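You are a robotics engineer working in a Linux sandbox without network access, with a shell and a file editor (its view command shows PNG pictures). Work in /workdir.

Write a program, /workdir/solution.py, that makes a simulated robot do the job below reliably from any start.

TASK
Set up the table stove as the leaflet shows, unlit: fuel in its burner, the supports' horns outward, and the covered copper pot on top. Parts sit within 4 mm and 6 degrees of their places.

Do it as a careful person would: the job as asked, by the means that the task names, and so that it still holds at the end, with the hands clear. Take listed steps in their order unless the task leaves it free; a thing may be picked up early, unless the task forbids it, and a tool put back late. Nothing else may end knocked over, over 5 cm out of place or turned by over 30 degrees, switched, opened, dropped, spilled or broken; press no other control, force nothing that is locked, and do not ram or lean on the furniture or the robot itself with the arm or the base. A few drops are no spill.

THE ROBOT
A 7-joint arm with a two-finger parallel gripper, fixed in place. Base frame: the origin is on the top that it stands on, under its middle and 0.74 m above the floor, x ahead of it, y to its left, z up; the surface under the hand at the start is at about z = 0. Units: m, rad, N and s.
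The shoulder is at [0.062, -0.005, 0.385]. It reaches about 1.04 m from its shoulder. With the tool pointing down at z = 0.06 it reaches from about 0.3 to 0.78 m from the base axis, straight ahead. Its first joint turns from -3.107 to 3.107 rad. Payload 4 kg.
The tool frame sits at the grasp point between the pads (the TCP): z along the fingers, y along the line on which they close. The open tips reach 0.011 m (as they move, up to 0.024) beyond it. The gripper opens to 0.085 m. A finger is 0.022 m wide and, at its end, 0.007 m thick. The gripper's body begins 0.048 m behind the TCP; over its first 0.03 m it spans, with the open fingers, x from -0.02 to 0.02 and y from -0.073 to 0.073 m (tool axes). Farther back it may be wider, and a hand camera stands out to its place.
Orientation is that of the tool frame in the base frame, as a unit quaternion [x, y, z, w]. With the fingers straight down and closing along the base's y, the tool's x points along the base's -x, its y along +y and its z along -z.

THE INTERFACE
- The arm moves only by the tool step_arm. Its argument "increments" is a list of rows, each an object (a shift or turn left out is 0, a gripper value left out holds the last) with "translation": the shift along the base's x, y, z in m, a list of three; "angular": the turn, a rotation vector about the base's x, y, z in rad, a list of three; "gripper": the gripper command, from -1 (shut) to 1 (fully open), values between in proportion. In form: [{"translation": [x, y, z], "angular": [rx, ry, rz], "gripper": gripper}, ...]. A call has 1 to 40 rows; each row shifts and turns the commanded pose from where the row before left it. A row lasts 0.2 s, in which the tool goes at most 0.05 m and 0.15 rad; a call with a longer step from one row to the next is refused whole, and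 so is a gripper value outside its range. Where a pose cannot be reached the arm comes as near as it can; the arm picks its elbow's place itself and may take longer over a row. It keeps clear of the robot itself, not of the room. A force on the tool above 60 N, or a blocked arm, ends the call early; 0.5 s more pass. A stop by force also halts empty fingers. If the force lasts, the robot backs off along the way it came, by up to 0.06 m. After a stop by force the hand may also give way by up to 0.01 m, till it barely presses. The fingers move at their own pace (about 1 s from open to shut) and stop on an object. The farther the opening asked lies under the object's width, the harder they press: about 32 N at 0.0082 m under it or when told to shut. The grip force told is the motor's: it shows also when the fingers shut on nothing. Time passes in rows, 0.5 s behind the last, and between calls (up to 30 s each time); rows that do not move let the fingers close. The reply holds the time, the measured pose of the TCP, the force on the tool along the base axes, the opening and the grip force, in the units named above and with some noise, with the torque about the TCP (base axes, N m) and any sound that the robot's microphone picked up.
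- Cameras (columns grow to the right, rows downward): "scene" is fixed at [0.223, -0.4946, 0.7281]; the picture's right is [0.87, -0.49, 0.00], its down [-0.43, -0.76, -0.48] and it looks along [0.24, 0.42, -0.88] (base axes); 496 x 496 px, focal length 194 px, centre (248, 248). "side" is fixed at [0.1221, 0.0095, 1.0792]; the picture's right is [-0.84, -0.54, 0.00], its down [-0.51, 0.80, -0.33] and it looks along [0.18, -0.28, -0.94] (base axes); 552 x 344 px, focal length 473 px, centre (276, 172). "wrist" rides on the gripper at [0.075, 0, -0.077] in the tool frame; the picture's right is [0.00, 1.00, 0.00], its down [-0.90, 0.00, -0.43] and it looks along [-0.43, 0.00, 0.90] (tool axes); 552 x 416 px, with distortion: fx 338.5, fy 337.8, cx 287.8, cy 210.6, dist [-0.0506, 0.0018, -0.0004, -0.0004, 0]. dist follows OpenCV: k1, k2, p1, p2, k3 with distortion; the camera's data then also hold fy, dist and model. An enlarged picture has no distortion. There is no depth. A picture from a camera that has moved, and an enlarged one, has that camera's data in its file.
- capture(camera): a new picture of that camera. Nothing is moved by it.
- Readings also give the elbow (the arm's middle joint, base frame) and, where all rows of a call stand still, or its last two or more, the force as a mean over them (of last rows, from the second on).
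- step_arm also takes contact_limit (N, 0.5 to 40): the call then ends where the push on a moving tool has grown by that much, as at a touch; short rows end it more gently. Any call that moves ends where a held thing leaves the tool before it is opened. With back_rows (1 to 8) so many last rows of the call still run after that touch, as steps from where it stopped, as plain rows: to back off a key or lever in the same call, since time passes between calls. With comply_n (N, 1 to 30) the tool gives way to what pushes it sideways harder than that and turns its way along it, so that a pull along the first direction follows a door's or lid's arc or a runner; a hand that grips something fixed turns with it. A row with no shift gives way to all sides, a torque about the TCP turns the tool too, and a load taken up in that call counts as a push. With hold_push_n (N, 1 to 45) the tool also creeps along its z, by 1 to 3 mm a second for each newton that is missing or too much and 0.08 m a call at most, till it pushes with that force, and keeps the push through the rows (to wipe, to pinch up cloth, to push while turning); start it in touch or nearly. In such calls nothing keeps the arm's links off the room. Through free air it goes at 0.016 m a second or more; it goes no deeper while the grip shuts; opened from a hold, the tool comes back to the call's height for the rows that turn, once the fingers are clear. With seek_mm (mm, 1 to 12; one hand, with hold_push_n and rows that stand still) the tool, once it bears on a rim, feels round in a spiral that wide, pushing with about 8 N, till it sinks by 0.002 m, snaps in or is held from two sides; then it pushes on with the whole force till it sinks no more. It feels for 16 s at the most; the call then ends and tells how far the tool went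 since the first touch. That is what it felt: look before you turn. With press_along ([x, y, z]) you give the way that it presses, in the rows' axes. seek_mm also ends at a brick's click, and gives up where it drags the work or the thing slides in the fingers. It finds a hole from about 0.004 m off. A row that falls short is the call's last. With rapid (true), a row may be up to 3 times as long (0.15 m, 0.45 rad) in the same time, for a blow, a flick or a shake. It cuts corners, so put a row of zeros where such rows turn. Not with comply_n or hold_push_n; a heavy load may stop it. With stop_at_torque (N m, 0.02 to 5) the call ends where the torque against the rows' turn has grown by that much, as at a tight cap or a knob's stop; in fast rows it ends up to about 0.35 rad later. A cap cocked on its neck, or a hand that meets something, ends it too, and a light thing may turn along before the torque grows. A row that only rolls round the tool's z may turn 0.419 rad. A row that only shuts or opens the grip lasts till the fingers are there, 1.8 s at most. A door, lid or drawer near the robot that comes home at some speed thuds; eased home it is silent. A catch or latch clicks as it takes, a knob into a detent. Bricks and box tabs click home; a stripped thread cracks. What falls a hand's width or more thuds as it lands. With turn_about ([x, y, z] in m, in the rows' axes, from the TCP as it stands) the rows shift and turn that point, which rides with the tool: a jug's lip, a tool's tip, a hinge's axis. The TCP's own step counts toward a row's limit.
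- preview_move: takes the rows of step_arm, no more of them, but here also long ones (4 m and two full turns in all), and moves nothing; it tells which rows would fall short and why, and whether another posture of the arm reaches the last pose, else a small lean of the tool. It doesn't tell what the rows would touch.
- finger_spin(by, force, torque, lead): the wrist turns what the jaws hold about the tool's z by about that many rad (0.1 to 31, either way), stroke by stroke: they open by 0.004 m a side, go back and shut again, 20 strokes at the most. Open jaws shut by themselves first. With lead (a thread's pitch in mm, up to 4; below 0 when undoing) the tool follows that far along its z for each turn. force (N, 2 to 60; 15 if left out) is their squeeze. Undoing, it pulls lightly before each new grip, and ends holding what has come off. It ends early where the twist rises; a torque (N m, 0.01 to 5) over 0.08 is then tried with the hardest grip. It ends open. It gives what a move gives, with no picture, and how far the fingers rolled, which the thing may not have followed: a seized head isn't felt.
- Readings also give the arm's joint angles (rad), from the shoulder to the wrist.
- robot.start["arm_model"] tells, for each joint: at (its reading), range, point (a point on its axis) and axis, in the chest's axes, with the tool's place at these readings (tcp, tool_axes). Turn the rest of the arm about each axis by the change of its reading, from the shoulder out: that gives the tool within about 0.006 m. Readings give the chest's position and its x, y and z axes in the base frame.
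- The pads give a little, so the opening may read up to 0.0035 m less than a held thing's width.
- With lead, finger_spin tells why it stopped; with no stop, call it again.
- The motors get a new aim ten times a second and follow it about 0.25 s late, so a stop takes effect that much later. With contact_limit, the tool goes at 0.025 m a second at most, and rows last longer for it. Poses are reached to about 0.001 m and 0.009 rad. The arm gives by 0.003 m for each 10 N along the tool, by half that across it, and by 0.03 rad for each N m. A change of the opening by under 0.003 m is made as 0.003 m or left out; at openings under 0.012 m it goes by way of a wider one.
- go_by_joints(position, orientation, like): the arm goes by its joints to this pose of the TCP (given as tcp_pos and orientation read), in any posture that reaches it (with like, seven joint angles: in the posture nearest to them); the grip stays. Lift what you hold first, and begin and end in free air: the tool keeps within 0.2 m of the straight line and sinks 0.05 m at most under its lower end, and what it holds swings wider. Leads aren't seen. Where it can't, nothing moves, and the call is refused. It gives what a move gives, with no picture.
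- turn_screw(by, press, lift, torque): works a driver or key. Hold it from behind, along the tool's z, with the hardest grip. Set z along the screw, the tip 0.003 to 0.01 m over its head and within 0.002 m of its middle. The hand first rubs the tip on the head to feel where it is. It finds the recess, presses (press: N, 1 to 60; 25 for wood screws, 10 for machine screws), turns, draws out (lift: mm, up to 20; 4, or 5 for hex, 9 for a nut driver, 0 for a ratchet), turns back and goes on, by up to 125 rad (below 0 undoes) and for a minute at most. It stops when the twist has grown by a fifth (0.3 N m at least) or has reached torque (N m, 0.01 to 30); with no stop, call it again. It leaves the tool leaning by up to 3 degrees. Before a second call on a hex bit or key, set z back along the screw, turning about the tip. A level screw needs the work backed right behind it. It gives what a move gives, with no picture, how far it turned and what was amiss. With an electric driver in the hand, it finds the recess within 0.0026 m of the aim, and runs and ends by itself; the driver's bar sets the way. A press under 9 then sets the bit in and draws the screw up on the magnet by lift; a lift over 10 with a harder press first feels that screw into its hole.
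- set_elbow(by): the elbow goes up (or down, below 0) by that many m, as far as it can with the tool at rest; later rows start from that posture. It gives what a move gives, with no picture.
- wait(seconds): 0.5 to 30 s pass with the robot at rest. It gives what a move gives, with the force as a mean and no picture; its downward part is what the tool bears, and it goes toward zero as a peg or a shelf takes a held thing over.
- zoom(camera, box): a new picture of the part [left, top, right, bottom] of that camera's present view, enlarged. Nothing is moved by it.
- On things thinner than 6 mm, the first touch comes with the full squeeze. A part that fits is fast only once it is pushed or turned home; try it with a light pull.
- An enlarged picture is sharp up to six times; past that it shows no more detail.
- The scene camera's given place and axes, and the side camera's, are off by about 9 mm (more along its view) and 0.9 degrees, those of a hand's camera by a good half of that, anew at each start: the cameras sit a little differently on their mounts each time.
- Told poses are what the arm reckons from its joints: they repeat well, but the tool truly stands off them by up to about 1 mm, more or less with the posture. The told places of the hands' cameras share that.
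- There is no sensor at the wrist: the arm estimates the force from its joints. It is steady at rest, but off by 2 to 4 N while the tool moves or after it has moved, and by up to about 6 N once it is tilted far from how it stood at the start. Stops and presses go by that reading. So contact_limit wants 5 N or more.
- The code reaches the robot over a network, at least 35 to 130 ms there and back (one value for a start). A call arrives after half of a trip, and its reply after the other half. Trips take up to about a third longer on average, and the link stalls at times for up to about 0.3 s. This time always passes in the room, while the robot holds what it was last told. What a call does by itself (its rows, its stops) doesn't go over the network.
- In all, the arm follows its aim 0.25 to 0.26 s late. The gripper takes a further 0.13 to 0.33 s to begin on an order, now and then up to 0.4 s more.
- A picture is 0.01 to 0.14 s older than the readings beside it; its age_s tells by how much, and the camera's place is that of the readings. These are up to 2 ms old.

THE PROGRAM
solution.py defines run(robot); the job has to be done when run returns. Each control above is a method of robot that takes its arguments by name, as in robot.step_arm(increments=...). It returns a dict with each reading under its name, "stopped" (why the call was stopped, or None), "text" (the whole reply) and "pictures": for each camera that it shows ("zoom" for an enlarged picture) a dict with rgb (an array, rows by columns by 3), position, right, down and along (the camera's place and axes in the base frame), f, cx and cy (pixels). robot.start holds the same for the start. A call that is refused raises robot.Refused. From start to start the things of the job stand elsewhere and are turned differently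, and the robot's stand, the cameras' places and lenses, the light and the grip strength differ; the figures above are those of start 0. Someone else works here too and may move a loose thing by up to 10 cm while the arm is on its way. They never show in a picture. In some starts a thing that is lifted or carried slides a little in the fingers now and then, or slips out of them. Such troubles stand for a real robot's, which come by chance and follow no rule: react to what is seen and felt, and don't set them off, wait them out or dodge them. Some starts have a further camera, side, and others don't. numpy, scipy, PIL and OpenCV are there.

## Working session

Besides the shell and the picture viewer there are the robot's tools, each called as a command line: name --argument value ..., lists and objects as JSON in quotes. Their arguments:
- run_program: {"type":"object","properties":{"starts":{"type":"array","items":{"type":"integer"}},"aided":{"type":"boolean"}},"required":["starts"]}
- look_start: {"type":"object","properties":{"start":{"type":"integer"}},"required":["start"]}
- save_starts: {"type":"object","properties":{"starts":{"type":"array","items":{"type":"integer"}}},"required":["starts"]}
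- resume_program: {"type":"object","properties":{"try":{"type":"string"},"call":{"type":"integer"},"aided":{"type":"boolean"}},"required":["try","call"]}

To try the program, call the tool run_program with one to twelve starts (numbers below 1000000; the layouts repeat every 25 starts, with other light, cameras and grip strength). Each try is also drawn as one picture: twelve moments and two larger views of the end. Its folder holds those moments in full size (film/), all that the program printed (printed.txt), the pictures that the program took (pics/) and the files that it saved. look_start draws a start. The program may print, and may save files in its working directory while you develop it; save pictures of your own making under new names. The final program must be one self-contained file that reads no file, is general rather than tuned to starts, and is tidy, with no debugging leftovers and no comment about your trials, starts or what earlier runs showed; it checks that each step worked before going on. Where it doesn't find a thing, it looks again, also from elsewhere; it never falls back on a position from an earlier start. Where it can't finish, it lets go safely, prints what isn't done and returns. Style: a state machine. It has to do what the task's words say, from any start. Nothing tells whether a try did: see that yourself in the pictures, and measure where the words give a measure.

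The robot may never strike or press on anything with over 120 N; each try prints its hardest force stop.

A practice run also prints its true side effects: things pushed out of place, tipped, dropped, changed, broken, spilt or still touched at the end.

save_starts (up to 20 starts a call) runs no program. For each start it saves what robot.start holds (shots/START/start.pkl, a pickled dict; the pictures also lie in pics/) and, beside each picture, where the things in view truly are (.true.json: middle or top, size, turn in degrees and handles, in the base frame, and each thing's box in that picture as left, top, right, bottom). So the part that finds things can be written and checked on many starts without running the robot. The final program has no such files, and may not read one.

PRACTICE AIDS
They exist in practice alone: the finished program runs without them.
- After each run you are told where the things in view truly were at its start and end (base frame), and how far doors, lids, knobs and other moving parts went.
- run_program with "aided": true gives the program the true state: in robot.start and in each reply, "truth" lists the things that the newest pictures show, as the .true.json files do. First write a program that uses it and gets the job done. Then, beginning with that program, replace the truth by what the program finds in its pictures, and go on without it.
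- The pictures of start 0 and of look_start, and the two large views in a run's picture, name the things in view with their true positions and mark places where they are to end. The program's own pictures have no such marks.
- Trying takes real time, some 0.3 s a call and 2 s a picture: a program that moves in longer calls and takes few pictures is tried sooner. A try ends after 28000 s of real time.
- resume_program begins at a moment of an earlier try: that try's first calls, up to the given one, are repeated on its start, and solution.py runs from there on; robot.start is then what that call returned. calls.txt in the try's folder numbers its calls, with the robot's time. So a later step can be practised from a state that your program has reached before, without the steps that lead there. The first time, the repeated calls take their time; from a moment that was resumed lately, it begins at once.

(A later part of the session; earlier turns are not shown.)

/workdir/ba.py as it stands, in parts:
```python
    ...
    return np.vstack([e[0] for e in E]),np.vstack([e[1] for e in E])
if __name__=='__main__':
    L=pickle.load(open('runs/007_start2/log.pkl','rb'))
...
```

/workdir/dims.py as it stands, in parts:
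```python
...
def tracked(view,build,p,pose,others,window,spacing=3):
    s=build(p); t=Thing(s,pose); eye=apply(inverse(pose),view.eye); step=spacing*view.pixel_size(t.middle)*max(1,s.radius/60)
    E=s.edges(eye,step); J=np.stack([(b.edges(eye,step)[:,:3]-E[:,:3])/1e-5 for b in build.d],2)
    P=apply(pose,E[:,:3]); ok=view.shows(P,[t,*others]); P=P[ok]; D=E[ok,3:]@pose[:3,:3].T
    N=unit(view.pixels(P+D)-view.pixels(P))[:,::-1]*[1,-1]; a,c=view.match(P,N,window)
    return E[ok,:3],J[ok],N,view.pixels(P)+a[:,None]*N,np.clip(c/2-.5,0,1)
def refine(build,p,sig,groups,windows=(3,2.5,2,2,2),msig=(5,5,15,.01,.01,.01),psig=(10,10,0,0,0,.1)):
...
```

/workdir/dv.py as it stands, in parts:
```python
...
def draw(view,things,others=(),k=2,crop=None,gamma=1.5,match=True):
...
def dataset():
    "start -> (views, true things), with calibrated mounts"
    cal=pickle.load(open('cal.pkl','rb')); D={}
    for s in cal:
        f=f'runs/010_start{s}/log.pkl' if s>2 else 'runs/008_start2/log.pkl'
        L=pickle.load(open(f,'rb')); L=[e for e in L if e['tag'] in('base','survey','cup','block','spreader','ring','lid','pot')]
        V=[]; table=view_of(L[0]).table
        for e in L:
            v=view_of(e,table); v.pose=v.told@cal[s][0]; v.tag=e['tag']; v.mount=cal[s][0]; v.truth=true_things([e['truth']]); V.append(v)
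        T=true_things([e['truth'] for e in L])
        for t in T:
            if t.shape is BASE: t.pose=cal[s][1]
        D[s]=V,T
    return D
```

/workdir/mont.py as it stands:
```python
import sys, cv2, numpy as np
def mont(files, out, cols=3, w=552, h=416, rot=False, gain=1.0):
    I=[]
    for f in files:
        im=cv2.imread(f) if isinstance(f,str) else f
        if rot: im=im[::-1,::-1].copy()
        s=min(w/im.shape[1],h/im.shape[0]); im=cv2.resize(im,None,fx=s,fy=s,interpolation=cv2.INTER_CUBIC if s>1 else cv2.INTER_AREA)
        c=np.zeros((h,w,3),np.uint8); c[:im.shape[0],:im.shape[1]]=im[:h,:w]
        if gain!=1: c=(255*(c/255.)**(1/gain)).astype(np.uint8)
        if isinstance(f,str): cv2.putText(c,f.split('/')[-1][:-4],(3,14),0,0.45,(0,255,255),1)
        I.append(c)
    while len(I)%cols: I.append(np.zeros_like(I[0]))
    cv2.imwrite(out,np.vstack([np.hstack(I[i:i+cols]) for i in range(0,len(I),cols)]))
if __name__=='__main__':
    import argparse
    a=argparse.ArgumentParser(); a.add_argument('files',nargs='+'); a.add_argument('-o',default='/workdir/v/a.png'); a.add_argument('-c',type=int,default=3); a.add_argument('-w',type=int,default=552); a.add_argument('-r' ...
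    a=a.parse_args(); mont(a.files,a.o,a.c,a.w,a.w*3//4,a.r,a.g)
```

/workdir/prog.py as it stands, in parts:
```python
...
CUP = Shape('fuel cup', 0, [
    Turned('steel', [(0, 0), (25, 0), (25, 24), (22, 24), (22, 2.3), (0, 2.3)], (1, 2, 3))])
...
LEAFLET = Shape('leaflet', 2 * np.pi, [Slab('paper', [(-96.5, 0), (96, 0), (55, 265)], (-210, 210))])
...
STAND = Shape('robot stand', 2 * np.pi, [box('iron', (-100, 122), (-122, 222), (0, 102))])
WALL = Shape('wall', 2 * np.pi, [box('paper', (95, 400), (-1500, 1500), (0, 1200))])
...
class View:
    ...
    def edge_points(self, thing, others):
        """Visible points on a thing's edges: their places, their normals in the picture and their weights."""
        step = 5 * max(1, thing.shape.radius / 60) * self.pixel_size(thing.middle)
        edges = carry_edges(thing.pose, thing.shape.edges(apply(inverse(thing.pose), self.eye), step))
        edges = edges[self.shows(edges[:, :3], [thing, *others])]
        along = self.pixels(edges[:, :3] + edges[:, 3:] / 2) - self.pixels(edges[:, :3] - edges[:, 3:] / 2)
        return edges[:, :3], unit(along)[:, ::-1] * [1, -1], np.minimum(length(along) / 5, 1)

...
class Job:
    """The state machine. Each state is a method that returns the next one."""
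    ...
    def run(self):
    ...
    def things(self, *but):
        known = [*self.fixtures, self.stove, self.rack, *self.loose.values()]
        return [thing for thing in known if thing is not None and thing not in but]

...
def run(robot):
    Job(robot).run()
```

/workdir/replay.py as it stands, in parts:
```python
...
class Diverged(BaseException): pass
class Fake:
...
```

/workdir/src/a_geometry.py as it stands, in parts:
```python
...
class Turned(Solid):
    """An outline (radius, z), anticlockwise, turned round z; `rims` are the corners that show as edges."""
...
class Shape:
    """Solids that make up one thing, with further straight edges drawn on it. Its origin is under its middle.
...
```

```bash
cd /workdir; cat > t.py <<'E'
from dims import *
import dims
D=dataset()
def groups(shape):
    G=[]
    for s,(V,T) in D.items():
        for t in T:
            if t.shape is shape:
                o=[x for x in T if x is not t and x.shape is not LEAFLET]
                vs=[v for v in V if len(v.edge_points(t,o)[0])>15 and v.tag!='survey']
                if vs: G.append(dict(views=vs,pose=t.pose,mount=vs[0].mount,others=o,true=t.pose))
    return G
for p0 in ([25,22,24,21.9,2.3],[25,22,24,20,9.5],[25,22,24,21.5,9.5]):
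  refine(lambda p:Shape('',0,[Turned('',[(0,0),(p[0],0),(p[0],p[2]),(p[1],p[2]),(p[3],p[4]),(0,p[4])],(2,3,4))]),np.array(p0)+np.arange(5)*.0013+.001,[3]*5,groups(CUP),windows=(4,3,2.5,2,2,2),msig=[0]*6,psig=(2,2,0,0,0,0))
E
python3 t.py; python3 mont.py runs/011_start2/pics/0{34,39,53,59,73,95}_wrist.png runs/011_start2/pics/{089,111,117}_wrist.png -g 1.6
```

```text
[25.   22.   24.   21.9   2.31] 
+- [3. 3. 3. 3. 3.] med 0.856
[25.   22.   24.   20.    9.51] 
+- [3. 3. 3. 3. 3.] med 0.81
[25.   22.   24.   21.5   9.51] 
+- [3. 3. 3. 3. 3.] med 0.829[ WARN:0@0.014] global loadsave.cpp:275 findDecoder imread_('runs/011_start2/pics/034_wrist.png'): can't open/read file: check file path/integrity
Traceback (most recent call last):
  File "/workdir/mont.py", line 17, in <module>
    a=a.parse_args(); mont(a.files,a.o,a.c,a.w,a.w*3//4,a.r,a.g)
                      ~~~~^^^^^^^^^^^^^^^^^^^^^^^^^^^^^^^^^^^^^^
  File "/workdir/mont.py", line 7, in mont
    s=min(w/im.shape[1],h/im.shape[0]); im=cv2.resize(im,None,fx=s,fy=s,interpolation=cv2.INTER_CUBIC if s>1 else cv2.INTER_AREA)
            ^^^^^^^^
AttributeError: 'NoneType' object has no attribute 'shape'
```

```bash
cd /workdir; ls runs/011_start2/pics | grep png | tr '\n' ' '; head -30 runs/011_start2/calls.txt | cut -c1-150
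```

```text
000_scene.png 000_side.png 000_wrist.png 003_wrist.png 004_scene.png 005_side.png 007_wrist.png 009_wrist.png 012_wrist.png 015_wrist.png 018_wrist.png 021_wrist.png 024_wrist.png 030_wrist.png 036_wrist.png 040_wrist.png 042_wrist.png 048_wrist.png 053_wrist.png 059_wrist.png 062_wrist.png 065_wrist.png 072_wrist.png 077_wrist.png 083_wrist.png 086_wrist.png 088_wrist.png 097_wrist.png 101_wrist.png 107_wrist.png 112_wrist.png 114_wrist.png 123_wrist.png 126_wrist.png 132_wrist.png 136_wrist.png 139_wrist.png 1 2.1 s go_by_joints
2 3.9 s go_by_joints
3 4.0 s capture
4 4.1 s capture
5 4.2 s capture
6 6.1 s go_by_joints
7 6.2 s capture
8 8.5 s go_by_joints
9 8.6 s capture
10 11.7 s go_by_joints
11 11.8 s capture
12 14.5 s go_by_joints
13 16.5 s go_by_joints
14 16.6 s capture
15 23.1 s go_by_joints
16 23.2 s capture
17 32.8 s go_by_joints
18 32.8 s capture
19 38.7 s go_by_joints
20 38.7 s capture
21 55.4 s step_arm
22 71.3 s go_by_joints
23 72.3 s go_by_joints
24 72.4 s capture
25 73.3 s step_arm
26 76.2 s step_arm
27 78.3 s step_arm
28 79.8 s step_arm
29 79.9 s capture
30 81.3 s go_by_joints
```

```bash
cd /workdir; sed -i 's/np.clip(c\/2-.5,0,1)/c/' dims.py; python3 t.py; cat > rp.py <<'E'
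"rp.py RUN i,j,k [hooks]: replays a run with prog.py and draws the fitted things on these captures"
from dv import *
import prog, replay
def replay_run(run,wanted=(),strict=False,stop=True,k=1,gamma=1.7):
    log=pickle.load(open(run+'/log.pkl','rb')); F=replay.Fake(log,strict); ims={}
    class Spy:
        start=F.start; Refused=F.Refused; i=0
        def __getattr__(s,name):
            f=getattr(F,name)
            def call(**kw):
                if F.i in wanted:
                    T=[t for t in job.things()+[job.part] if t is not None and t.shape not in (WALL,STAND,LEAFLET)]
                    ims[F.i]=draw(job.views[-1],T,k=k,gamma=gamma); cv2.putText(ims[F.i],str(F.i),(3,14),0,.5,(0,255,255))
                if wanted and stop and F.i>=max(wanted): raise replay.Diverged('done')
                return f(**kw)
            return call
    job=prog.Job(Spy())
    try: job.run()
    except replay.Diverged as e: print('replay ends:',e)
    return job,ims,log
if __name__=='__main__':
    W=[int(i) for i in eval('np.r_['+sys.argv[2]+']')]; k=int(sys.argv[3]) if len(sys.argv)>3 else 1
    job,ims,log=replay_run(sys.argv[1],W,k=k); mont(list(ims.values()),'v/a.png',3 if k==1 else 2,552*k*(10 if k==1 else 8)//10,416*k*(10 if k==1 else 8)//10)
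E
time python3 -m cProfile -o prof.out rp.py runs/011_start2 34,39,53,59,73,89,95,111,117; python3 -c "
import pstats; pstats.Stats('/workdir/prof.out').sort_stats('cumtime').print_stats('prog',22)" | tail -26 | cut -c1-130
```

```text
[25.04 22.09 23.71 22.75  0.43] 
+- [0.02 0.02 0.07 0.13 0.27] med 0.316
[25.05 22.09 23.7  21.02  8.87] 
+- [0.02 0.02 0.06 0.07 0.16] med 0.271
[25.05 22.09 23.7  21.45  8.2 ] 
+- [0.02 0.02 0.06 0.08 0.17] med 0.268
fuel cup: in place
fuel block: in place
flame spreader: in place
pot support: in place
replay ends: done

   ncalls  tottime  percall  cumtime  percall filename:lineno(function)
        1    0.000    0.000   61.909   61.909 /workdir/prog.py:920(run)
        5    0.001    0.000   37.312    7.462 /workdir/prog.py:1077(pick)
        5    0.003    0.001   35.843    7.169 /workdir/prog.py:1118(plan_grasp)
   349/18    0.017    0.000   35.649    1.981 /workdir/prog.py:838(cheapest)
      337    0.026    0.000   35.434    0.105 /workdir/prog.py:1127(rate)
      336    0.056    0.000   34.041    0.101 /workdir/prog.py:1147(plan_place)
     6387    7.208    0.001   29.957    0.005 /workdir/prog.py:815(clearance)
     5653    0.106    0.000   29.468    0.005 /workdir/prog.py:1155(rate)
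        1    0.001    0.001   21.012   21.012 /workdir/prog.py:1030(measure)
       63    0.003    0.000   18.694    0.297 /workdir/prog.py:728(detect)
    39187    0.051    0.000   15.293    0.000 /workdir/prog.py:247(distance)
   273158    0.236    0.000   14.835    0.000 /workdir/prog.py:54(length)
        7    0.000    0.000   14.679    2.097 /workdir/prog.py:992(best_detection)
     1570    0.063    0.000   13.783    0.009 /workdir/prog.py:553(edge_points)
    39187    0.128    0.000   13.062    0.000 /workdir/prog.py:229(distance)
       87    0.124    0.001   12.547    0.144 /workdir/prog.py:690(guesses)
     2536    1.519    0.001   10.463    0.004 /workdir/prog.py:507(shows)
    67117    3.001    0.000    8.285    0.000 /workdir/prog.py:162(distance)
    92498    6.100    0.000    7.560    0.000 /workdir/prog.py:117(flat_distance)
      163    0.013    0.000    6.266    0.038 /workdir/prog.py:626(fit)
     1570    0.022    0.000    6.029    0.004 /workdir/prog.py:232(edges)
      124    0.002    0.000    5.522    0.045 /workdir/prog.py:715(settle)


real	1m2.865s
user	1m2.834s
sys	0m0.236s
```

```bash
cd /workdir && ls && wc -l src/*.py && cat build.sh devtail.py && cat src/a_geometry.py src/b_parts.py
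```

```text
ba.py
build.sh
cal.pkl
cal2.npy
cam.py
col.pkl
common.py
devhead.py
devtail.py
dims.py
dv.py
lg.py
m2.py
mont.py
pics
prof.out
prog.py
replay.py
rp.py
runs
shots
solution.py
src
start0
t.py
v
  248 src/a_geometry.py
   52 src/b_parts.py
  135 src/c_hand.py
  332 src/d_vision.py
  127 src/e_plan.py
  337 src/f_job.py
 1231 total
#!/bin/bash
# build.sh [dev]: joins src/*.py into prog.py (for offline tests) and solution.py
cd /workdir; cat src/*.py > prog.py
if [ "$1" = dev ]; then cat prog.py devtail.py > solution.py; elif [ "$1" = final ]; then cp prog.py solution.py; fi


# ---- dev logging
import pickle, time, traceback
class Tap:
    def __init__(s, robot): s._r=robot; s.start=robot.start; s.Refused=robot.Refused; s.log=[('start',{},robot.start)]
    def __getattr__(s,name):
        f=getattr(s._r,name)
        def call(**kw):
            try: r=f(**kw)
            except s.Refused as e:
                s.log.append((name,kw,str(e))); print('#%d REFUSED'%(len(s.log)-1),name,str(e)[:80],np.round(kw.get('like',0),2)); raise
            s.log.append((name,kw,r))
            if r.get('stopped'): print('#%d'%(len(s.log)-1),name,'stopped:',r['stopped'][:150],r['width'])
            return r
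        return call
def run(robot):
    np.set_printoptions(precision=2,suppress=True,linewidth=200)
    t=Tap(robot); w=time.time()
    try:
        exec(open('/workdir/hooks.py').read(),globals()) if False else None
        hooks(t)
        Job(t).run()
    except Exception: traceback.print_exc(file=__import__('sys').stdout)
    finally:
        pickle.dump(t.log,open('log.pkl','wb')); print('calls',len(t.log),'t',[e[2]['t'] for e in t.log if isinstance(e[2],dict) and 't' in e[2]][-1],'wall %.0f'%(time.time()-w))
def hooks(t):
    def wrapm(name,after):
        f=getattr(Job,name)
        def g(self,*a,**k):
            before=dict(self.__dict__); r=f(self,*a,**k); after(self,before,r,*a); return r
        g.__name__=name; setattr(Job,name,g)
    def six(T): return np.r_[T[:3,3],rotation_of(T)/DEG].round(1).tolist()
    def mh(s,b,r,view):
        P=at(z=15); d=inverse(P)@s.hold@inverse(b['hold'])@P
        print('#%d hold'%(len(t.log)-1),six(d),'q %.2f w %.1f'%(view.edge_match(s.part,s.others(s.part)),s.arm.width))
    wrapm('measure_hold',mh)
    wrapm('see_stove',lambda s,b,r,view:print('   stove',six(inverse(s.stove.pose)@r),'q %.2f'%view.edge_match(Thing(s.stove.shape,r),s.others(s.stove))))
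    wrapm('line_up',lambda s,b,r,T,tol:print('#%d lined'%(len(t.log)-1),six(inverse(T)@s.arm.pose@s.hold)))
    wrapm('measure',lambda s,b,r:print('mount',six(s.mount),'missing',[k.name for k,v in s.loose.items() if v is None],s.rack is None))
"""Sets up the table stove: fuel cup, fuel, flame spreader, supports, trivet ring, pot and lid.

Parts are found by fitting their known shapes to the wrist camera's pictures, on the table, in the
hand and in place. Lengths are in mm, angles in rad, and poses are 4 x 4 matrices in the base frame.
"""
import dataclasses
import functools
import itertools

import cv2
import numpy as np
from scipy.spatial.transform import Rotation

DEG = np.pi / 180


# ---------------------------------------------------------------- poses

def at(x=0.0, y=0.0, z=0.0):
    pose = np.eye(4)
    pose[:3, 3] = x, y, z
    return pose


def turn(x=0.0, y=0.0, z=0.0):
    pose = np.eye(4)
    pose[:3, :3] = cv2.Rodrigues(np.array([x, y, z], float))[0]
    return pose


def offset(six):
    return at(*six[:3]) @ turn(*six[3:])


def inverse(pose):
    back = np.eye(4)
    back[:3, :3] = pose[:3, :3].T
    back[:3, 3] = -pose[:3, 3] @ pose[:3, :3]
    return back


def apply(pose, points):
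    return points @ pose[:3, :3].T + pose[:3, 3]


def rotation_of(pose):
    return Rotation.from_matrix(pose[:3, :3]).as_rotvec()


def heading(pose):
    return np.arctan2(pose[1, 0], pose[0, 0])


def length(vectors):
    return np.linalg.norm(vectors, axis=-1)


def unit(vectors):
    return vectors / np.maximum(length(vectors), 1e-9)[..., None]


def wrap(angle):
    return (angle + np.pi) % (2 * np.pi) - np.pi


def between(a, b):
    return np.arccos(np.clip(a @ b, -1, 1))


# ---------------------------------------------------------------- shapes

def segment(a, b, step):
    """Points along a straight edge, each with the piece of the edge that it stands for."""
    a, b = np.asarray(a, float), np.asarray(b, float)
    count = max(int(length(b - a) / step), 1)
    points = a + np.outer((np.arange(count) + 1) / (count + 1), b - a)
    return np.hstack([points, np.tile((b - a) / (count + 1), (count, 1))])


def circle(radius, z, step):
    angle = np.linspace(0, 2 * np.pi, max(int(2 * np.pi * radius / step), 8), endpoint=False)
    cos, sin, zero = np.cos(angle), np.sin(angle), 0 * angle
    arc = 2 * np.pi * radius / len(angle)
    return np.stack([radius * cos, radius * sin, z + zero, -arc * sin, arc * cos, zero], 1)


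def carry_edges(pose, edges):
    return np.hstack([apply(pose, edges[:, :3]), edges[:, 3:] @ pose[:3, :3].T])


class Solid:
    """A body of one material, made from a flat outline."""

    def __init__(self, material, outline):
        self.material = material
        self.outline = np.array(outline, float)
        self.low, self.high = self.outline.min(0) - 4, self.outline.max(0) + 4
        self.cell = max(0.2, (self.high - self.low).max() / 500)
        grid = np.stack(np.meshgrid(*(np.arange(a, b + self.cell, self.cell)
                                      for a, b in zip(self.low, self.high)), indexing='ij'), -1)
        nearest, inside = np.inf, False
        for a, b in self.sides():
            along = np.clip((grid - a) @ (b - a) / ((b - a) @ (b - a)), 0, 1)
            if self.is_face(a, b):
                nearest = np.minimum(nearest, length(grid - a - along[..., None] * (b - a)))
            if a[1] != b[1]:
                crossing = a[0] + (grid[..., 1] - a[1]) * (b[0] - a[0]) / (b[1] - a[1])
                inside = inside ^ (((a[1] > grid[..., 1]) != (b[1] > grid[..., 1])) & (grid[..., 0] < crossing))
        self.field = np.where(inside, -nearest, nearest)

    def sides(self):
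        return zip(self.outline, np.roll(self.outline, -1, 0))

    def is_face(self, a, b):
        return True

    def flat_distance(self, u, v):
        near_u, near_v = np.clip(u, self.low[0], self.high[0]), np.clip(v, self.low[1], self.high[1])
        inner = self.field[((near_u - self.low[0]) / self.cell + 0.5).astype(int),
                           ((near_v - self.low[1]) / self.cell + 0.5).astype(int)]
        return inner + np.hypot(u - near_u, v - near_v)


class Turned(Solid):
    """An outline (radius, z), anticlockwise, turned round z; `rims` are the corners that show as edges."""

    def __init__(self, material, outline, rims=()):
        super().__init__(material, outline)
        self.rims = self.outline[list(rims)]

    def is_face(self, a, b):
        return a[0] > 0 or b[0] > 0

    def distance(self, points):
        return self.flat_distance(np.maximum(np.hypot(points[..., 0], points[..., 1]), 0.2), points[..., 2])

    def skin(self, step):
        return np.vstack([circle(r, z, step)[:, :3] for a, b in self.sides() if self.is_face(a, b)
                          for r, z in segment(a, b, step)[:, :2]])

    def corners(self, step):
        return np.vstack([circle(r, z, step)[:, :3] for r, z in self.outline if r > 0])

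    def edges(self, eye, step):
        found = [circle(r, z, step) for r, z in self.rims]
        for a, b in self.sides():
            if b[1] - a[1] > 5:
                grazing = (a[0] + (b[0] - a[0]) / (b[1] - a[1]) * (eye[2] - a[1])) / (np.hypot(*eye[:2]) + 1e-6)
                for side in (-1, 1) if abs(grazing) < 0.95 else ():
                    swing = turn(z=np.arctan2(eye[1], eye[0]) + side * np.arccos(grazing))
                    found.append(segment(*apply(swing, np.array([[a[0], 0, a[1]], [b[0], 0, b[1]]])), step))
        return np.vstack(found or [np.zeros((0, 6))])


class Slab(Solid):
    """An outline (x, z) drawn out along y, between the two ends."""

    def __init__(self, material, outline, ends):
        super().__init__(material, outline)
        self.ends = ends

    def distance(self, points):
        flat = self.flat_distance(points[..., 0], points[..., 2])
        across = np.maximum(self.ends[0] - points[..., 1], points[..., 1] - self.ends[1])
        return np.hypot(np.maximum(flat, 0), np.maximum(across, 0)) + np.minimum(np.maximum(flat, across), 0)

    def skin(self, step):
        rim = np.vstack([segment(a, b, step)[:, :2] for a, b in self.sides()])
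        face = np.array(list(itertools.product(*(segment([a], [b], step)[:, 0]
                                                 for a, b in zip(self.outline.min(0), self.outline.max(0))))))
        face = face[self.flat_distance(*face.T) < -1]
        return np.vstack([np.insert(rim, 1, y, 1) for y in segment(self.ends[:1], self.ends[1:], step)[:, 0]]
                         + [np.insert(face, 1, y, 1) for y in self.ends])

    def corners(self, step):
        return np.vstack([self.edges(None, step)[:, :3]] + [np.insert(self.outline, 1, y, 1) for y in self.ends])

    def edges(self, eye, step):
        found = []
        for a, b in self.sides():
            found.append(segment(*(np.insert(a, 1, y) for y in self.ends), step))
            found += [segment(np.insert(a, 1, y), np.insert(b, 1, y), step) for y in self.ends]
        return np.vstack(found)


def box(material, x, y, z):
    return Slab(material, [(x[0], z[0]), (x[1], z[0]), (x[1], z[1]), (x[0], z[1])], y)


class Moved:
    """A solid at another pose."""

    def __init__(self, solid, pose):
        self.solid, self.pose, self.back, self.material = solid, pose, inverse(pose), solid.material

    def distance(self, points):
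        return self.solid.distance(apply(self.back, points))

    def skin(self, step):
        return apply(self.pose, self.solid.skin(step))

    def corners(self, step):
        return apply(self.pose, self.solid.corners(step))

    def edges(self, eye, step):
        return carry_edges(self.pose, self.solid.edges(apply(self.back, eye), step))


class Shape:
    """Solids that make up one thing, with further straight edges drawn on it. Its origin is under its middle.

    It looks the same again after a turn by `period` about its z; a round shape has the period 0.
    """

    def __init__(self, name, period, solids, marks=()):
        self.name, self.period, self.solids, self.marks = name, period, solids, marks
        self.material = solids[0].material
        self.corners = np.vstack([solid.corners(6) for solid in solids])
        self.outline = self.corners[::max(len(self.corners) // 60, 1)]
        self.height = self.corners[:, 2].max()
        self.radius = length(self.corners[:, :2]).max()
        self.middle = np.array([0, 0, self.height / 2])
        self.reach = length(self.corners - self.middle).max()
        self.skins = [(solid.material, solid.skin(self.reach / 8)) for solid in solids]

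    def plus(self, other, pose):
        return Shape(self.name, 2 * np.pi, self.solids + [Moved(solid, pose) for solid in other.solids], self.marks)

    def distance(self, points):
        return np.min([solid.distance(points) for solid in self.solids], 0)

    def edges(self, eye, step):
        return np.vstack([solid.edges(eye, step) for solid in self.solids]
                         + [segment(a, b, step) for a, b in self.marks])


class Thing:
    """A shape and where it is."""

    def __init__(self, shape, pose):
        self.shape, self.pose = shape, pose

    @property
    def middle(self):
        return apply(self.pose, self.shape.middle)

    def distance(self, points):
        return self.shape.distance(apply(inverse(self.pose), points))


# ---------------------------------------------------------------- the kit

PLATE_TOP, SLOT_RADIUS, TENON, SHOULDER = 33.8, 65.0, 15.5, 78.0


def slot_marks():
    corners = np.array([(53, -5, PLATE_TOP), (77, -5, PLATE_TOP), (77, 5, PLATE_TOP), (53, 5, PLATE_TOP)])
    return [apply(turn(z=k * np.pi / 2), corners[[i - 1, i]]) for k in range(4) for i in range(4)]


def pot_handles():
    wires = [((71, 101), (19.5, 24.5)), ((71, 101), (-24.5, -19.5)), ((98.5, 103), (-22, 22))]
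    return [box('brass', sorted(side * np.array(x)), y, (46, 48)) for x, y in wires for side in (-1, 1)]


BASE = Shape('stove base', np.pi / 2, [
    box('iron', (-83.5, 83.5), (-83.5, 83.5), (11.6, PLATE_TOP)),
    box('walnut', (-95, 95), (-95, 95), (1.3, 11.6)),
    Turned('iron', [(27.4, PLATE_TOP), (31, PLATE_TOP), (31, 39.6), (27.4, 39.6)], (2, 3))], slot_marks())
CUP = Shape('fuel cup', 0, [
    Turned('steel', [(0, 0), (25, 0), (25, 24), (22, 24), (22, 2.3), (0, 2.3)], (1, 2, 3))])
BLOCK = Shape('fuel block', 0, [
    Turned('pink', [(0, 0), (17.3, 0), (18.3, 1), (18.3, 25.3), (17.2, 27), (0, 27)], (2, 3))])
SPREADER = Shape('flame spreader', 0, [
    Turned('brass', [(32, 0), (35, 0), (35, 36), (16.1, 43.3), (7.4, 43.3), (7.4, 52), (0, 52), (0, 41), (16, 41),
                     (32, 34)], (1, 2, 3, 5))])
SUPPORT = Shape('pot support', 2 * np.pi, [
    Slab('iron', [(-10.7, 0), (10.7, 0), (10.7, TENON), (15.6, TENON), (15.6, 88), (9.4, 88), (5.5, 84), (5.5, SHOULDER),
                  (-15.6, SHOULDER), (-15.6, TENON), (-10.7, TENON)], (-3.7, 3.7))])
RING = Shape('trivet ring', 0, [
    Turned('steel', [(54, 0), (70, 0), (70, 12), (67.9, 14), (55.2, 14), (54, 12.8)], (3, 4))])
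POT = Shape('copper pot', np.pi, [
    Turned('copper', [(0, 0), (52, 0), (52, 7), (61, 7), (66, 12), (74.1, 56), (70.2, 56), (62.3, 17.1), (47.9, 11.8),
                      (44.5, 3), (0, 3)], (5, 6, 7, 8)),
    *pot_handles()])
LID = Shape('wooden pot lid', 0, [
    Turned('beech', [(0, 0), (67, 0), (67, 6), (75.3, 6), (75.3, 13.2), (74, 14), (0, 14)], (4,)),
    Turned('walnut', [(0, 14), (11, 14), (11, 20.5), (14.8, 20.5), (14.8, 32.2), (13, 34), (0, 34)], (4,))])
LEAFLET = Shape('leaflet', 2 * np.pi, [Slab('paper', [(-96.5, 0), (96, 0), (55, 265)], (-210, 210))])
RACK = Shape('support holder', np.pi, [box('beech', (-30, 30), (-85, 85), (0.7, 22))])
RACK_SLOTS = [at(0, y, 6.5) for y in (-63, -21, 21, 63)]
STAND = Shape('robot stand', 2 * np.pi, [box('iron', (-100, 122), (-122, 222), (0, 102))])
WALL = Shape('wall', 2 * np.pi, [box('paper', (95, 400), (-1500, 1500), (0, 1200))])


def rack_with(slots):
    shape = RACK
    for slot in slots:
        shape = shape.plus(SUPPORT, slot)
    return shape
```

```bash
cd /workdir && cat src/c_hand.py src/e_plan.py
```

```text
# ---------------------------------------------------------------- the arm and its hand

OPEN = 85.0
SHOULDER_POINT, UPPER_ARM, FOREARM, WRIST_TO_TOOL = np.array([60.0, 0, 385]), 420.8, 314.3, 309.5
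JOINT_LOW = np.array([-2.6, 0.03, -1.5, 0.3, -2.0, 0.2, -2.9])
JOINT_HIGH = np.array([1.6, 2.1, 1.5, 2.5, 2.0, 2.0, 2.9])
HAND_BOXES = np.array([[(-38, -38, -98), (38, 38, -70)], [(-55, -25, -115), (-30, 25, -70)],
                       [(40, -23, -115), (104, 23, -70)], [(30, -48, -165), (86, 48, -118)]])


def tip_reach(width):
    """How far the finger tips stand beyond the tool's point at this opening."""
    return -32.6 + np.sqrt(57.1 ** 2 - (width / 2 - 5.6) ** 2)


def finger_boxes(width):
    """The finger on the +y side as boxes (low corner, high corner) in the tool frame."""
    pad, tip = width / 2, tip_reach(width)
    return np.array([[(-11, pad, tip - 37.5), (11, pad + 7, tip)],
                     [(-8, pad + 7, tip - 40), (8, pad + 13, tip - 6)],
                     [(-19.5, pad, tip - 60), (19.5, pad + 33, tip - 43)],
                     [(-19.5, 0, -98), (19.5, 63 + 10 * width / OPEN, -48)]])


def finger_distance(points, width):
    mirrored = np.stack([points[..., 0], np.abs(points[..., 1]), points[..., 2]], -1)
    return np.min([np.maximum(low - mirrored, mirrored - high).max(-1) for low, high in finger_boxes(width)], 0)


def box_points(low, high, step):
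    axes = [np.linspace(a, b, int((b - a) / step) + 2) for a, b in zip(low, high)]
    points = np.array(list(itertools.product(*axes)))
    return points[((points == low) | (points == high)).any(1)]


@functools.lru_cache(maxsize=None)
def hand_points(width):
    """Points on the hand's and the wrist's surface in the tool frame, at an opening in whole mm."""
    finger = np.vstack([box_points(low, high, step) for (low, high), step in zip(finger_boxes(width), (6, 9, 14, 20))])
    body = [box_points(low, high, 22) for low, high in HAND_BOXES]
    wrist = [circle(48, -z, 25)[:, :3] for z in range(95, 360, 33)]
    return np.vstack([finger, finger * [1, -1, 1], *body, *wrist])


def facing(yaw, tilt=0.0):
    """The tool pointing down with its camera toward `yaw`; a tilt swings the fingers toward the camera's side."""
    return turn(z=yaw) @ turn(y=-tilt) @ turn(x=np.pi)


def azimuth(point):
    return np.arctan2(point[1] - SHOULDER_POINT[1], point[0] - SHOULDER_POINT[0])


def around_arm(radius, angle):
    return np.array([SHOULDER_POINT[0] + radius * np.cos(angle), SHOULDER_POINT[1] + radius * np.sin(angle), 0])


def tool_pose(joints):
    elbow = at(*SHOULDER_POINT) @ turn(z=joints[0]) @ turn(y=joints[1]) @ turn(z=-joints[2]) @ at(z=UPPER_ARM)
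    wrist = elbow @ turn(y=joints[3]) @ at(z=FOREARM) @ turn(z=-joints[4]) @ turn(y=joints[5])
    return wrist @ turn(z=np.pi - joints[6]) @ at(z=WRIST_TO_TOOL)


def postures(pose):
    """Joint angles that give the tool this pose, those with the elbow highest first."""
    span = pose[:3, 3] - WRIST_TO_TOOL * pose[:3, 2] - SHOULDER_POINT
    far, line = length(span), unit(span)
    bend = np.arccos(np.clip((far ** 2 - UPPER_ARM ** 2 - FOREARM ** 2) / (2 * UPPER_ARM * FOREARM), -1, 1))
    if not JOINT_LOW[3] <= bend <= JOINT_HIGH[3]:
        return
    rise = np.arccos((far ** 2 + UPPER_ARM ** 2 - FOREARM ** 2) / (2 * far * UPPER_ARM))
    up = unit(np.array([0, 0, 1]) - line * line[2])
    side = np.cross(line, up)
    for swivel in (0, 0.2, -0.2, 0.45, -0.45):
        upper = line * np.cos(rise) + np.sin(rise) * (up * np.cos(swivel) + side * np.sin(swivel))
        first, second = np.arctan2(upper[1], upper[0]), np.arccos(upper[2])
        axes = turn(z=first) @ turn(y=second)
        fore = (span - UPPER_ARM * upper) @ axes[:3, :3]
        third = -np.arctan2(fore[1], fore[0])
        rest = (axes @ turn(z=-third) @ turn(y=bend)).T @ pose
        fifth, sixth = -np.arctan2(rest[1, 2], rest[0, 2]), np.arccos(np.clip(rest[2, 2], -1, 1))
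        seventh = wrap(np.pi - heading((turn(z=-fifth) @ turn(y=sixth)).T @ rest))
        joints = np.array([first, second, third, bend, fifth, sixth, seventh])
        if (JOINT_LOW <= joints).all() and (joints <= JOINT_HIGH).all():
            yield joints


def posture(pose):
    return next(postures(pose), None)


class Trouble(Exception):
    """Something didn't go as planned."""


class Arm:
    """The robot's controls in mm and poses, with its latest readings."""

    def __init__(self, robot):
        self.robot = robot
        self.note(robot.start)

    def note(self, reply):
        self.pose = at(*np.multiply(reply['tcp_pos'], 1000)) @ turn(*Rotation.from_quat(reply['orientation']).as_rotvec())
        self.joints = np.array(reply['joint angles'])
        self.width = 1000 * reply['width']
        self.stopped = reply.get('stopped')

    def swing(self, goal):
        """Goes to a pose by the joints."""
        for joints in postures(goal):
            try:
                self.note(self.robot.go_by_joints(position=(goal[:3, 3] / 1000).tolist(), like=joints.tolist(),
                                                  orientation=Rotation.from_matrix(goal[:3, :3]).as_quat().tolist()))
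            except self.robot.Refused:
                continue
            if self.stopped:
                raise Trouble(self.stopped)
            return
        raise Trouble('the arm finds no way there')

    def slide(self, goal, pace=15.0, **feeling):
        """Goes straight to a pose, by at most `pace` in a row."""
        shift, swing = goal[:3, 3] - self.pose[:3, 3], rotation_of(goal @ inverse(self.pose))
        count = min(int(max(length(shift) / pace, length(swing) / 0.06)) + 1, 40)
        row = {'translation': (shift / count / 1000).tolist(), 'angular': (swing / count).tolist()}
        self.note(self.robot.step_arm(increments=[row] * count, **feeling))

    def grip(self, width):
        self.note(self.robot.step_arm(increments=[{'gripper': float(np.clip(2 * width / OPEN - 1, -1, 1))}]))

    def picture(self, camera):
        return self.robot.capture(camera=camera)['pictures'][camera]


# ---------------------------------------------------------------- the leaflet's steps

@dataclasses.dataclass(frozen=True)
class Step:
    """How one part is held and where it goes. Heights of the grip count from the part's underside."""
    shape: Shape
    seat: float            # the part's height over the table when it is in place
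    entry: float           # how far above that it begins to go in
    play: float            # how far off the middle it may be held as it goes in
    width: float           # between the pads, holding it
    opening: float         # between the pads, before and after
    pinch: float           # the height of the middle of the grip
    tips: float            # the least height of the finger tips
    wall: float = 0.0      # the radius of the wall that it is held by, if it is
    flare: float = 0.0     # how far that wall leans out
    tilts: tuple = (0, 12, 22, 32, 42)
    drop: float = 0.0      # how far over its seat it may be let go, where the fingers can't follow it in


STEPS = [
    Step(CUP, seat=34, entry=7, play=0.6, width=50, opening=70, pinch=18, tips=10),
    Step(BLOCK, seat=36.3, entry=22, play=0.8, width=37, opening=56, pinch=23, tips=17, drop=12),
    Step(SPREADER, seat=34, entry=30, play=0.6, width=70, opening=OPEN, pinch=26, tips=14),
    *[Step(SUPPORT, seat=18.5, entry=15.5, play=0.3, width=32, opening=48, pinch=68, tips=58)] * 4,
    Step(RING, seat=96.5, entry=10, play=0.6, width=16, opening=38, pinch=8, tips=2, wall=62, tilts=(0, 10, 20)),
    Step(POT, seat=103.5, entry=7, play=0.8, width=5, opening=30, pinch=44, tips=30, wall=70, flare=10.5 * DEG,
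         tilts=(0, 12, 22, 32)),
    Step(LID, seat=153.5, entry=6, play=0.8, width=30, opening=56, pinch=26.5, tips=16),
]
APPROACH = 70.0


def grasps(step):
    """Tool poses, in the part's frame, that hold it."""
    for tilt in sorted({side * tilt * DEG for tilt in step.tilts for side in (1, -1)}):
        depth = max((step.pinch - step.tips - 11 * abs(np.sin(tilt))) / np.cos(tilt), 4)
        behind = at(z=depth - tip_reach(step.width))
        if step.wall:
            for yaw, side in itertools.product(np.arange(0, 360, 15) * DEG, (1, -1)):
                yield turn(z=yaw) @ at(step.wall, 0, step.pinch) @ turn(y=step.flare) @ facing(side * np.pi / 2, tilt) @ behind
        else:
            for yaw in (90, 270) if step.shape is SUPPORT else range(0, 360, 15):
                yield at(z=step.pinch) @ facing(yaw * DEG, tilt) @ behind


def clearance(points, things):
    """How near the points come to the things and to the table, up to 40 mm; the last axis but one is searched."""
    gaps = np.minimum(points[..., 2], 40.0)
    for thing in things:
        near = length(points - thing.middle) < thing.shape.reach + 40
        if near.any():
            gaps[near] = np.minimum(gaps[near], thing.distance(points[near]))
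    return gaps.min(-1)


def along_way(points, start, end):
    """The tool's points at poses between two that lie close together."""
    count = int(length(end[:3, 3] - start[:3, 3]) / 8) + 2
    return np.linspace(apply(start, points), apply(end, points), count)


def awkwardness(pose, joints, before):
    """What a pose costs: the way to it, a leaning hand, and joints near their ends."""
    spare = np.minimum(joints - JOINT_LOW, JOINT_HIGH - joints)[[1, 3, 5, 6]]
    return (0.4 * np.abs(joints - before).max() + 6 * between(pose[:3, 2], [0, 0, -1]) ** 2 + 2 * abs(joints[2])
            + 4 * np.maximum(0.25 - spare, 0).sum())


def cheapest(options, rate):
    """The option with the least sum of its own cost, given beside it, and of a further one that is slow to reckon."""
    best, least = None, np.inf
    for cost, option in sorted(options, key=lambda entry: entry[0]):
        if cost < least:
            cost += rate(option)
            if cost < least:
                best, least = option, cost
    return best, least


def tightness(gap, least):
    return np.inf if gap < least else 12 / (gap + 2)


def plan_route(arm, goal, points, things, floor):
    """Poses that lead the tool's points to the goal, clear of the things and, between the ends, above the floor."""

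    def is_clear(start, end, wanted):
        count = int(np.abs(end - start).max() / 0.035) + 2
        gaps = clearance(np.array([apply(tool_pose(joints), points) for joints in np.linspace(start, end, count)]), things)
        return gaps.min() > min(wanted, gaps[0], gaps[-1]) - 2

    def raised(pose, height):
        lift = height - apply(pose, points)[:, 2].min()
        if lift < 4:
            return pose
        inward = unit(around_arm(450, azimuth(pose[:3, 3])) - pose[:3, 3] * [1, 1, 0])
        for pull in (0, 25, 50, 100):
            higher = at(*(inward * pull + [0, 0, lift])) @ pose
            if posture(higher) is not None and clearance(apply(higher, points), things) > 5:
                return higher
        return None

    def crossing(start, end, first, last):
        change = np.abs(last - first)
        count = int(max(change[0] / 1.0, change[3] / 0.6)) + 1
        poses = [tool_pose(first + (last - first) * k / count) for k in range(1, count)]
        for pose, height in zip(poses, np.linspace(start[2, 3], end[2, 3], count + 1)[1:]):
            pose[2, 3] = max(pose[2, 3], height)
        return [pose for pose in poses if posture(pose) is not None] + [end]

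    if posture(goal) is None:
        return None
    if length(goal[:2, 3] - arm.pose[:2, 3]) < 50 and is_clear(arm.joints, posture(goal), 15):
        return [goal]
    for height in floor + np.array([0, 25, 50, 90, 140, 200]):
        start, end = raised(arm.pose, height), raised(goal, height)
        if start is None or end is None:
            continue
        legs = [] if start is arm.pose else [(start, 5)]
        legs += [(pose, 22) for pose in crossing(start, end, posture(start) if legs else arm.joints, posture(end))]
        legs += [] if end is goal else [(goal, 5)]
        joints = [arm.joints] + [posture(pose) for pose, _ in legs]
        if all(is_clear(a, b, wanted) for a, b, (_, wanted) in zip(joints, joints[1:], legs)):
            return [pose for pose, _ in legs]
    return None
```

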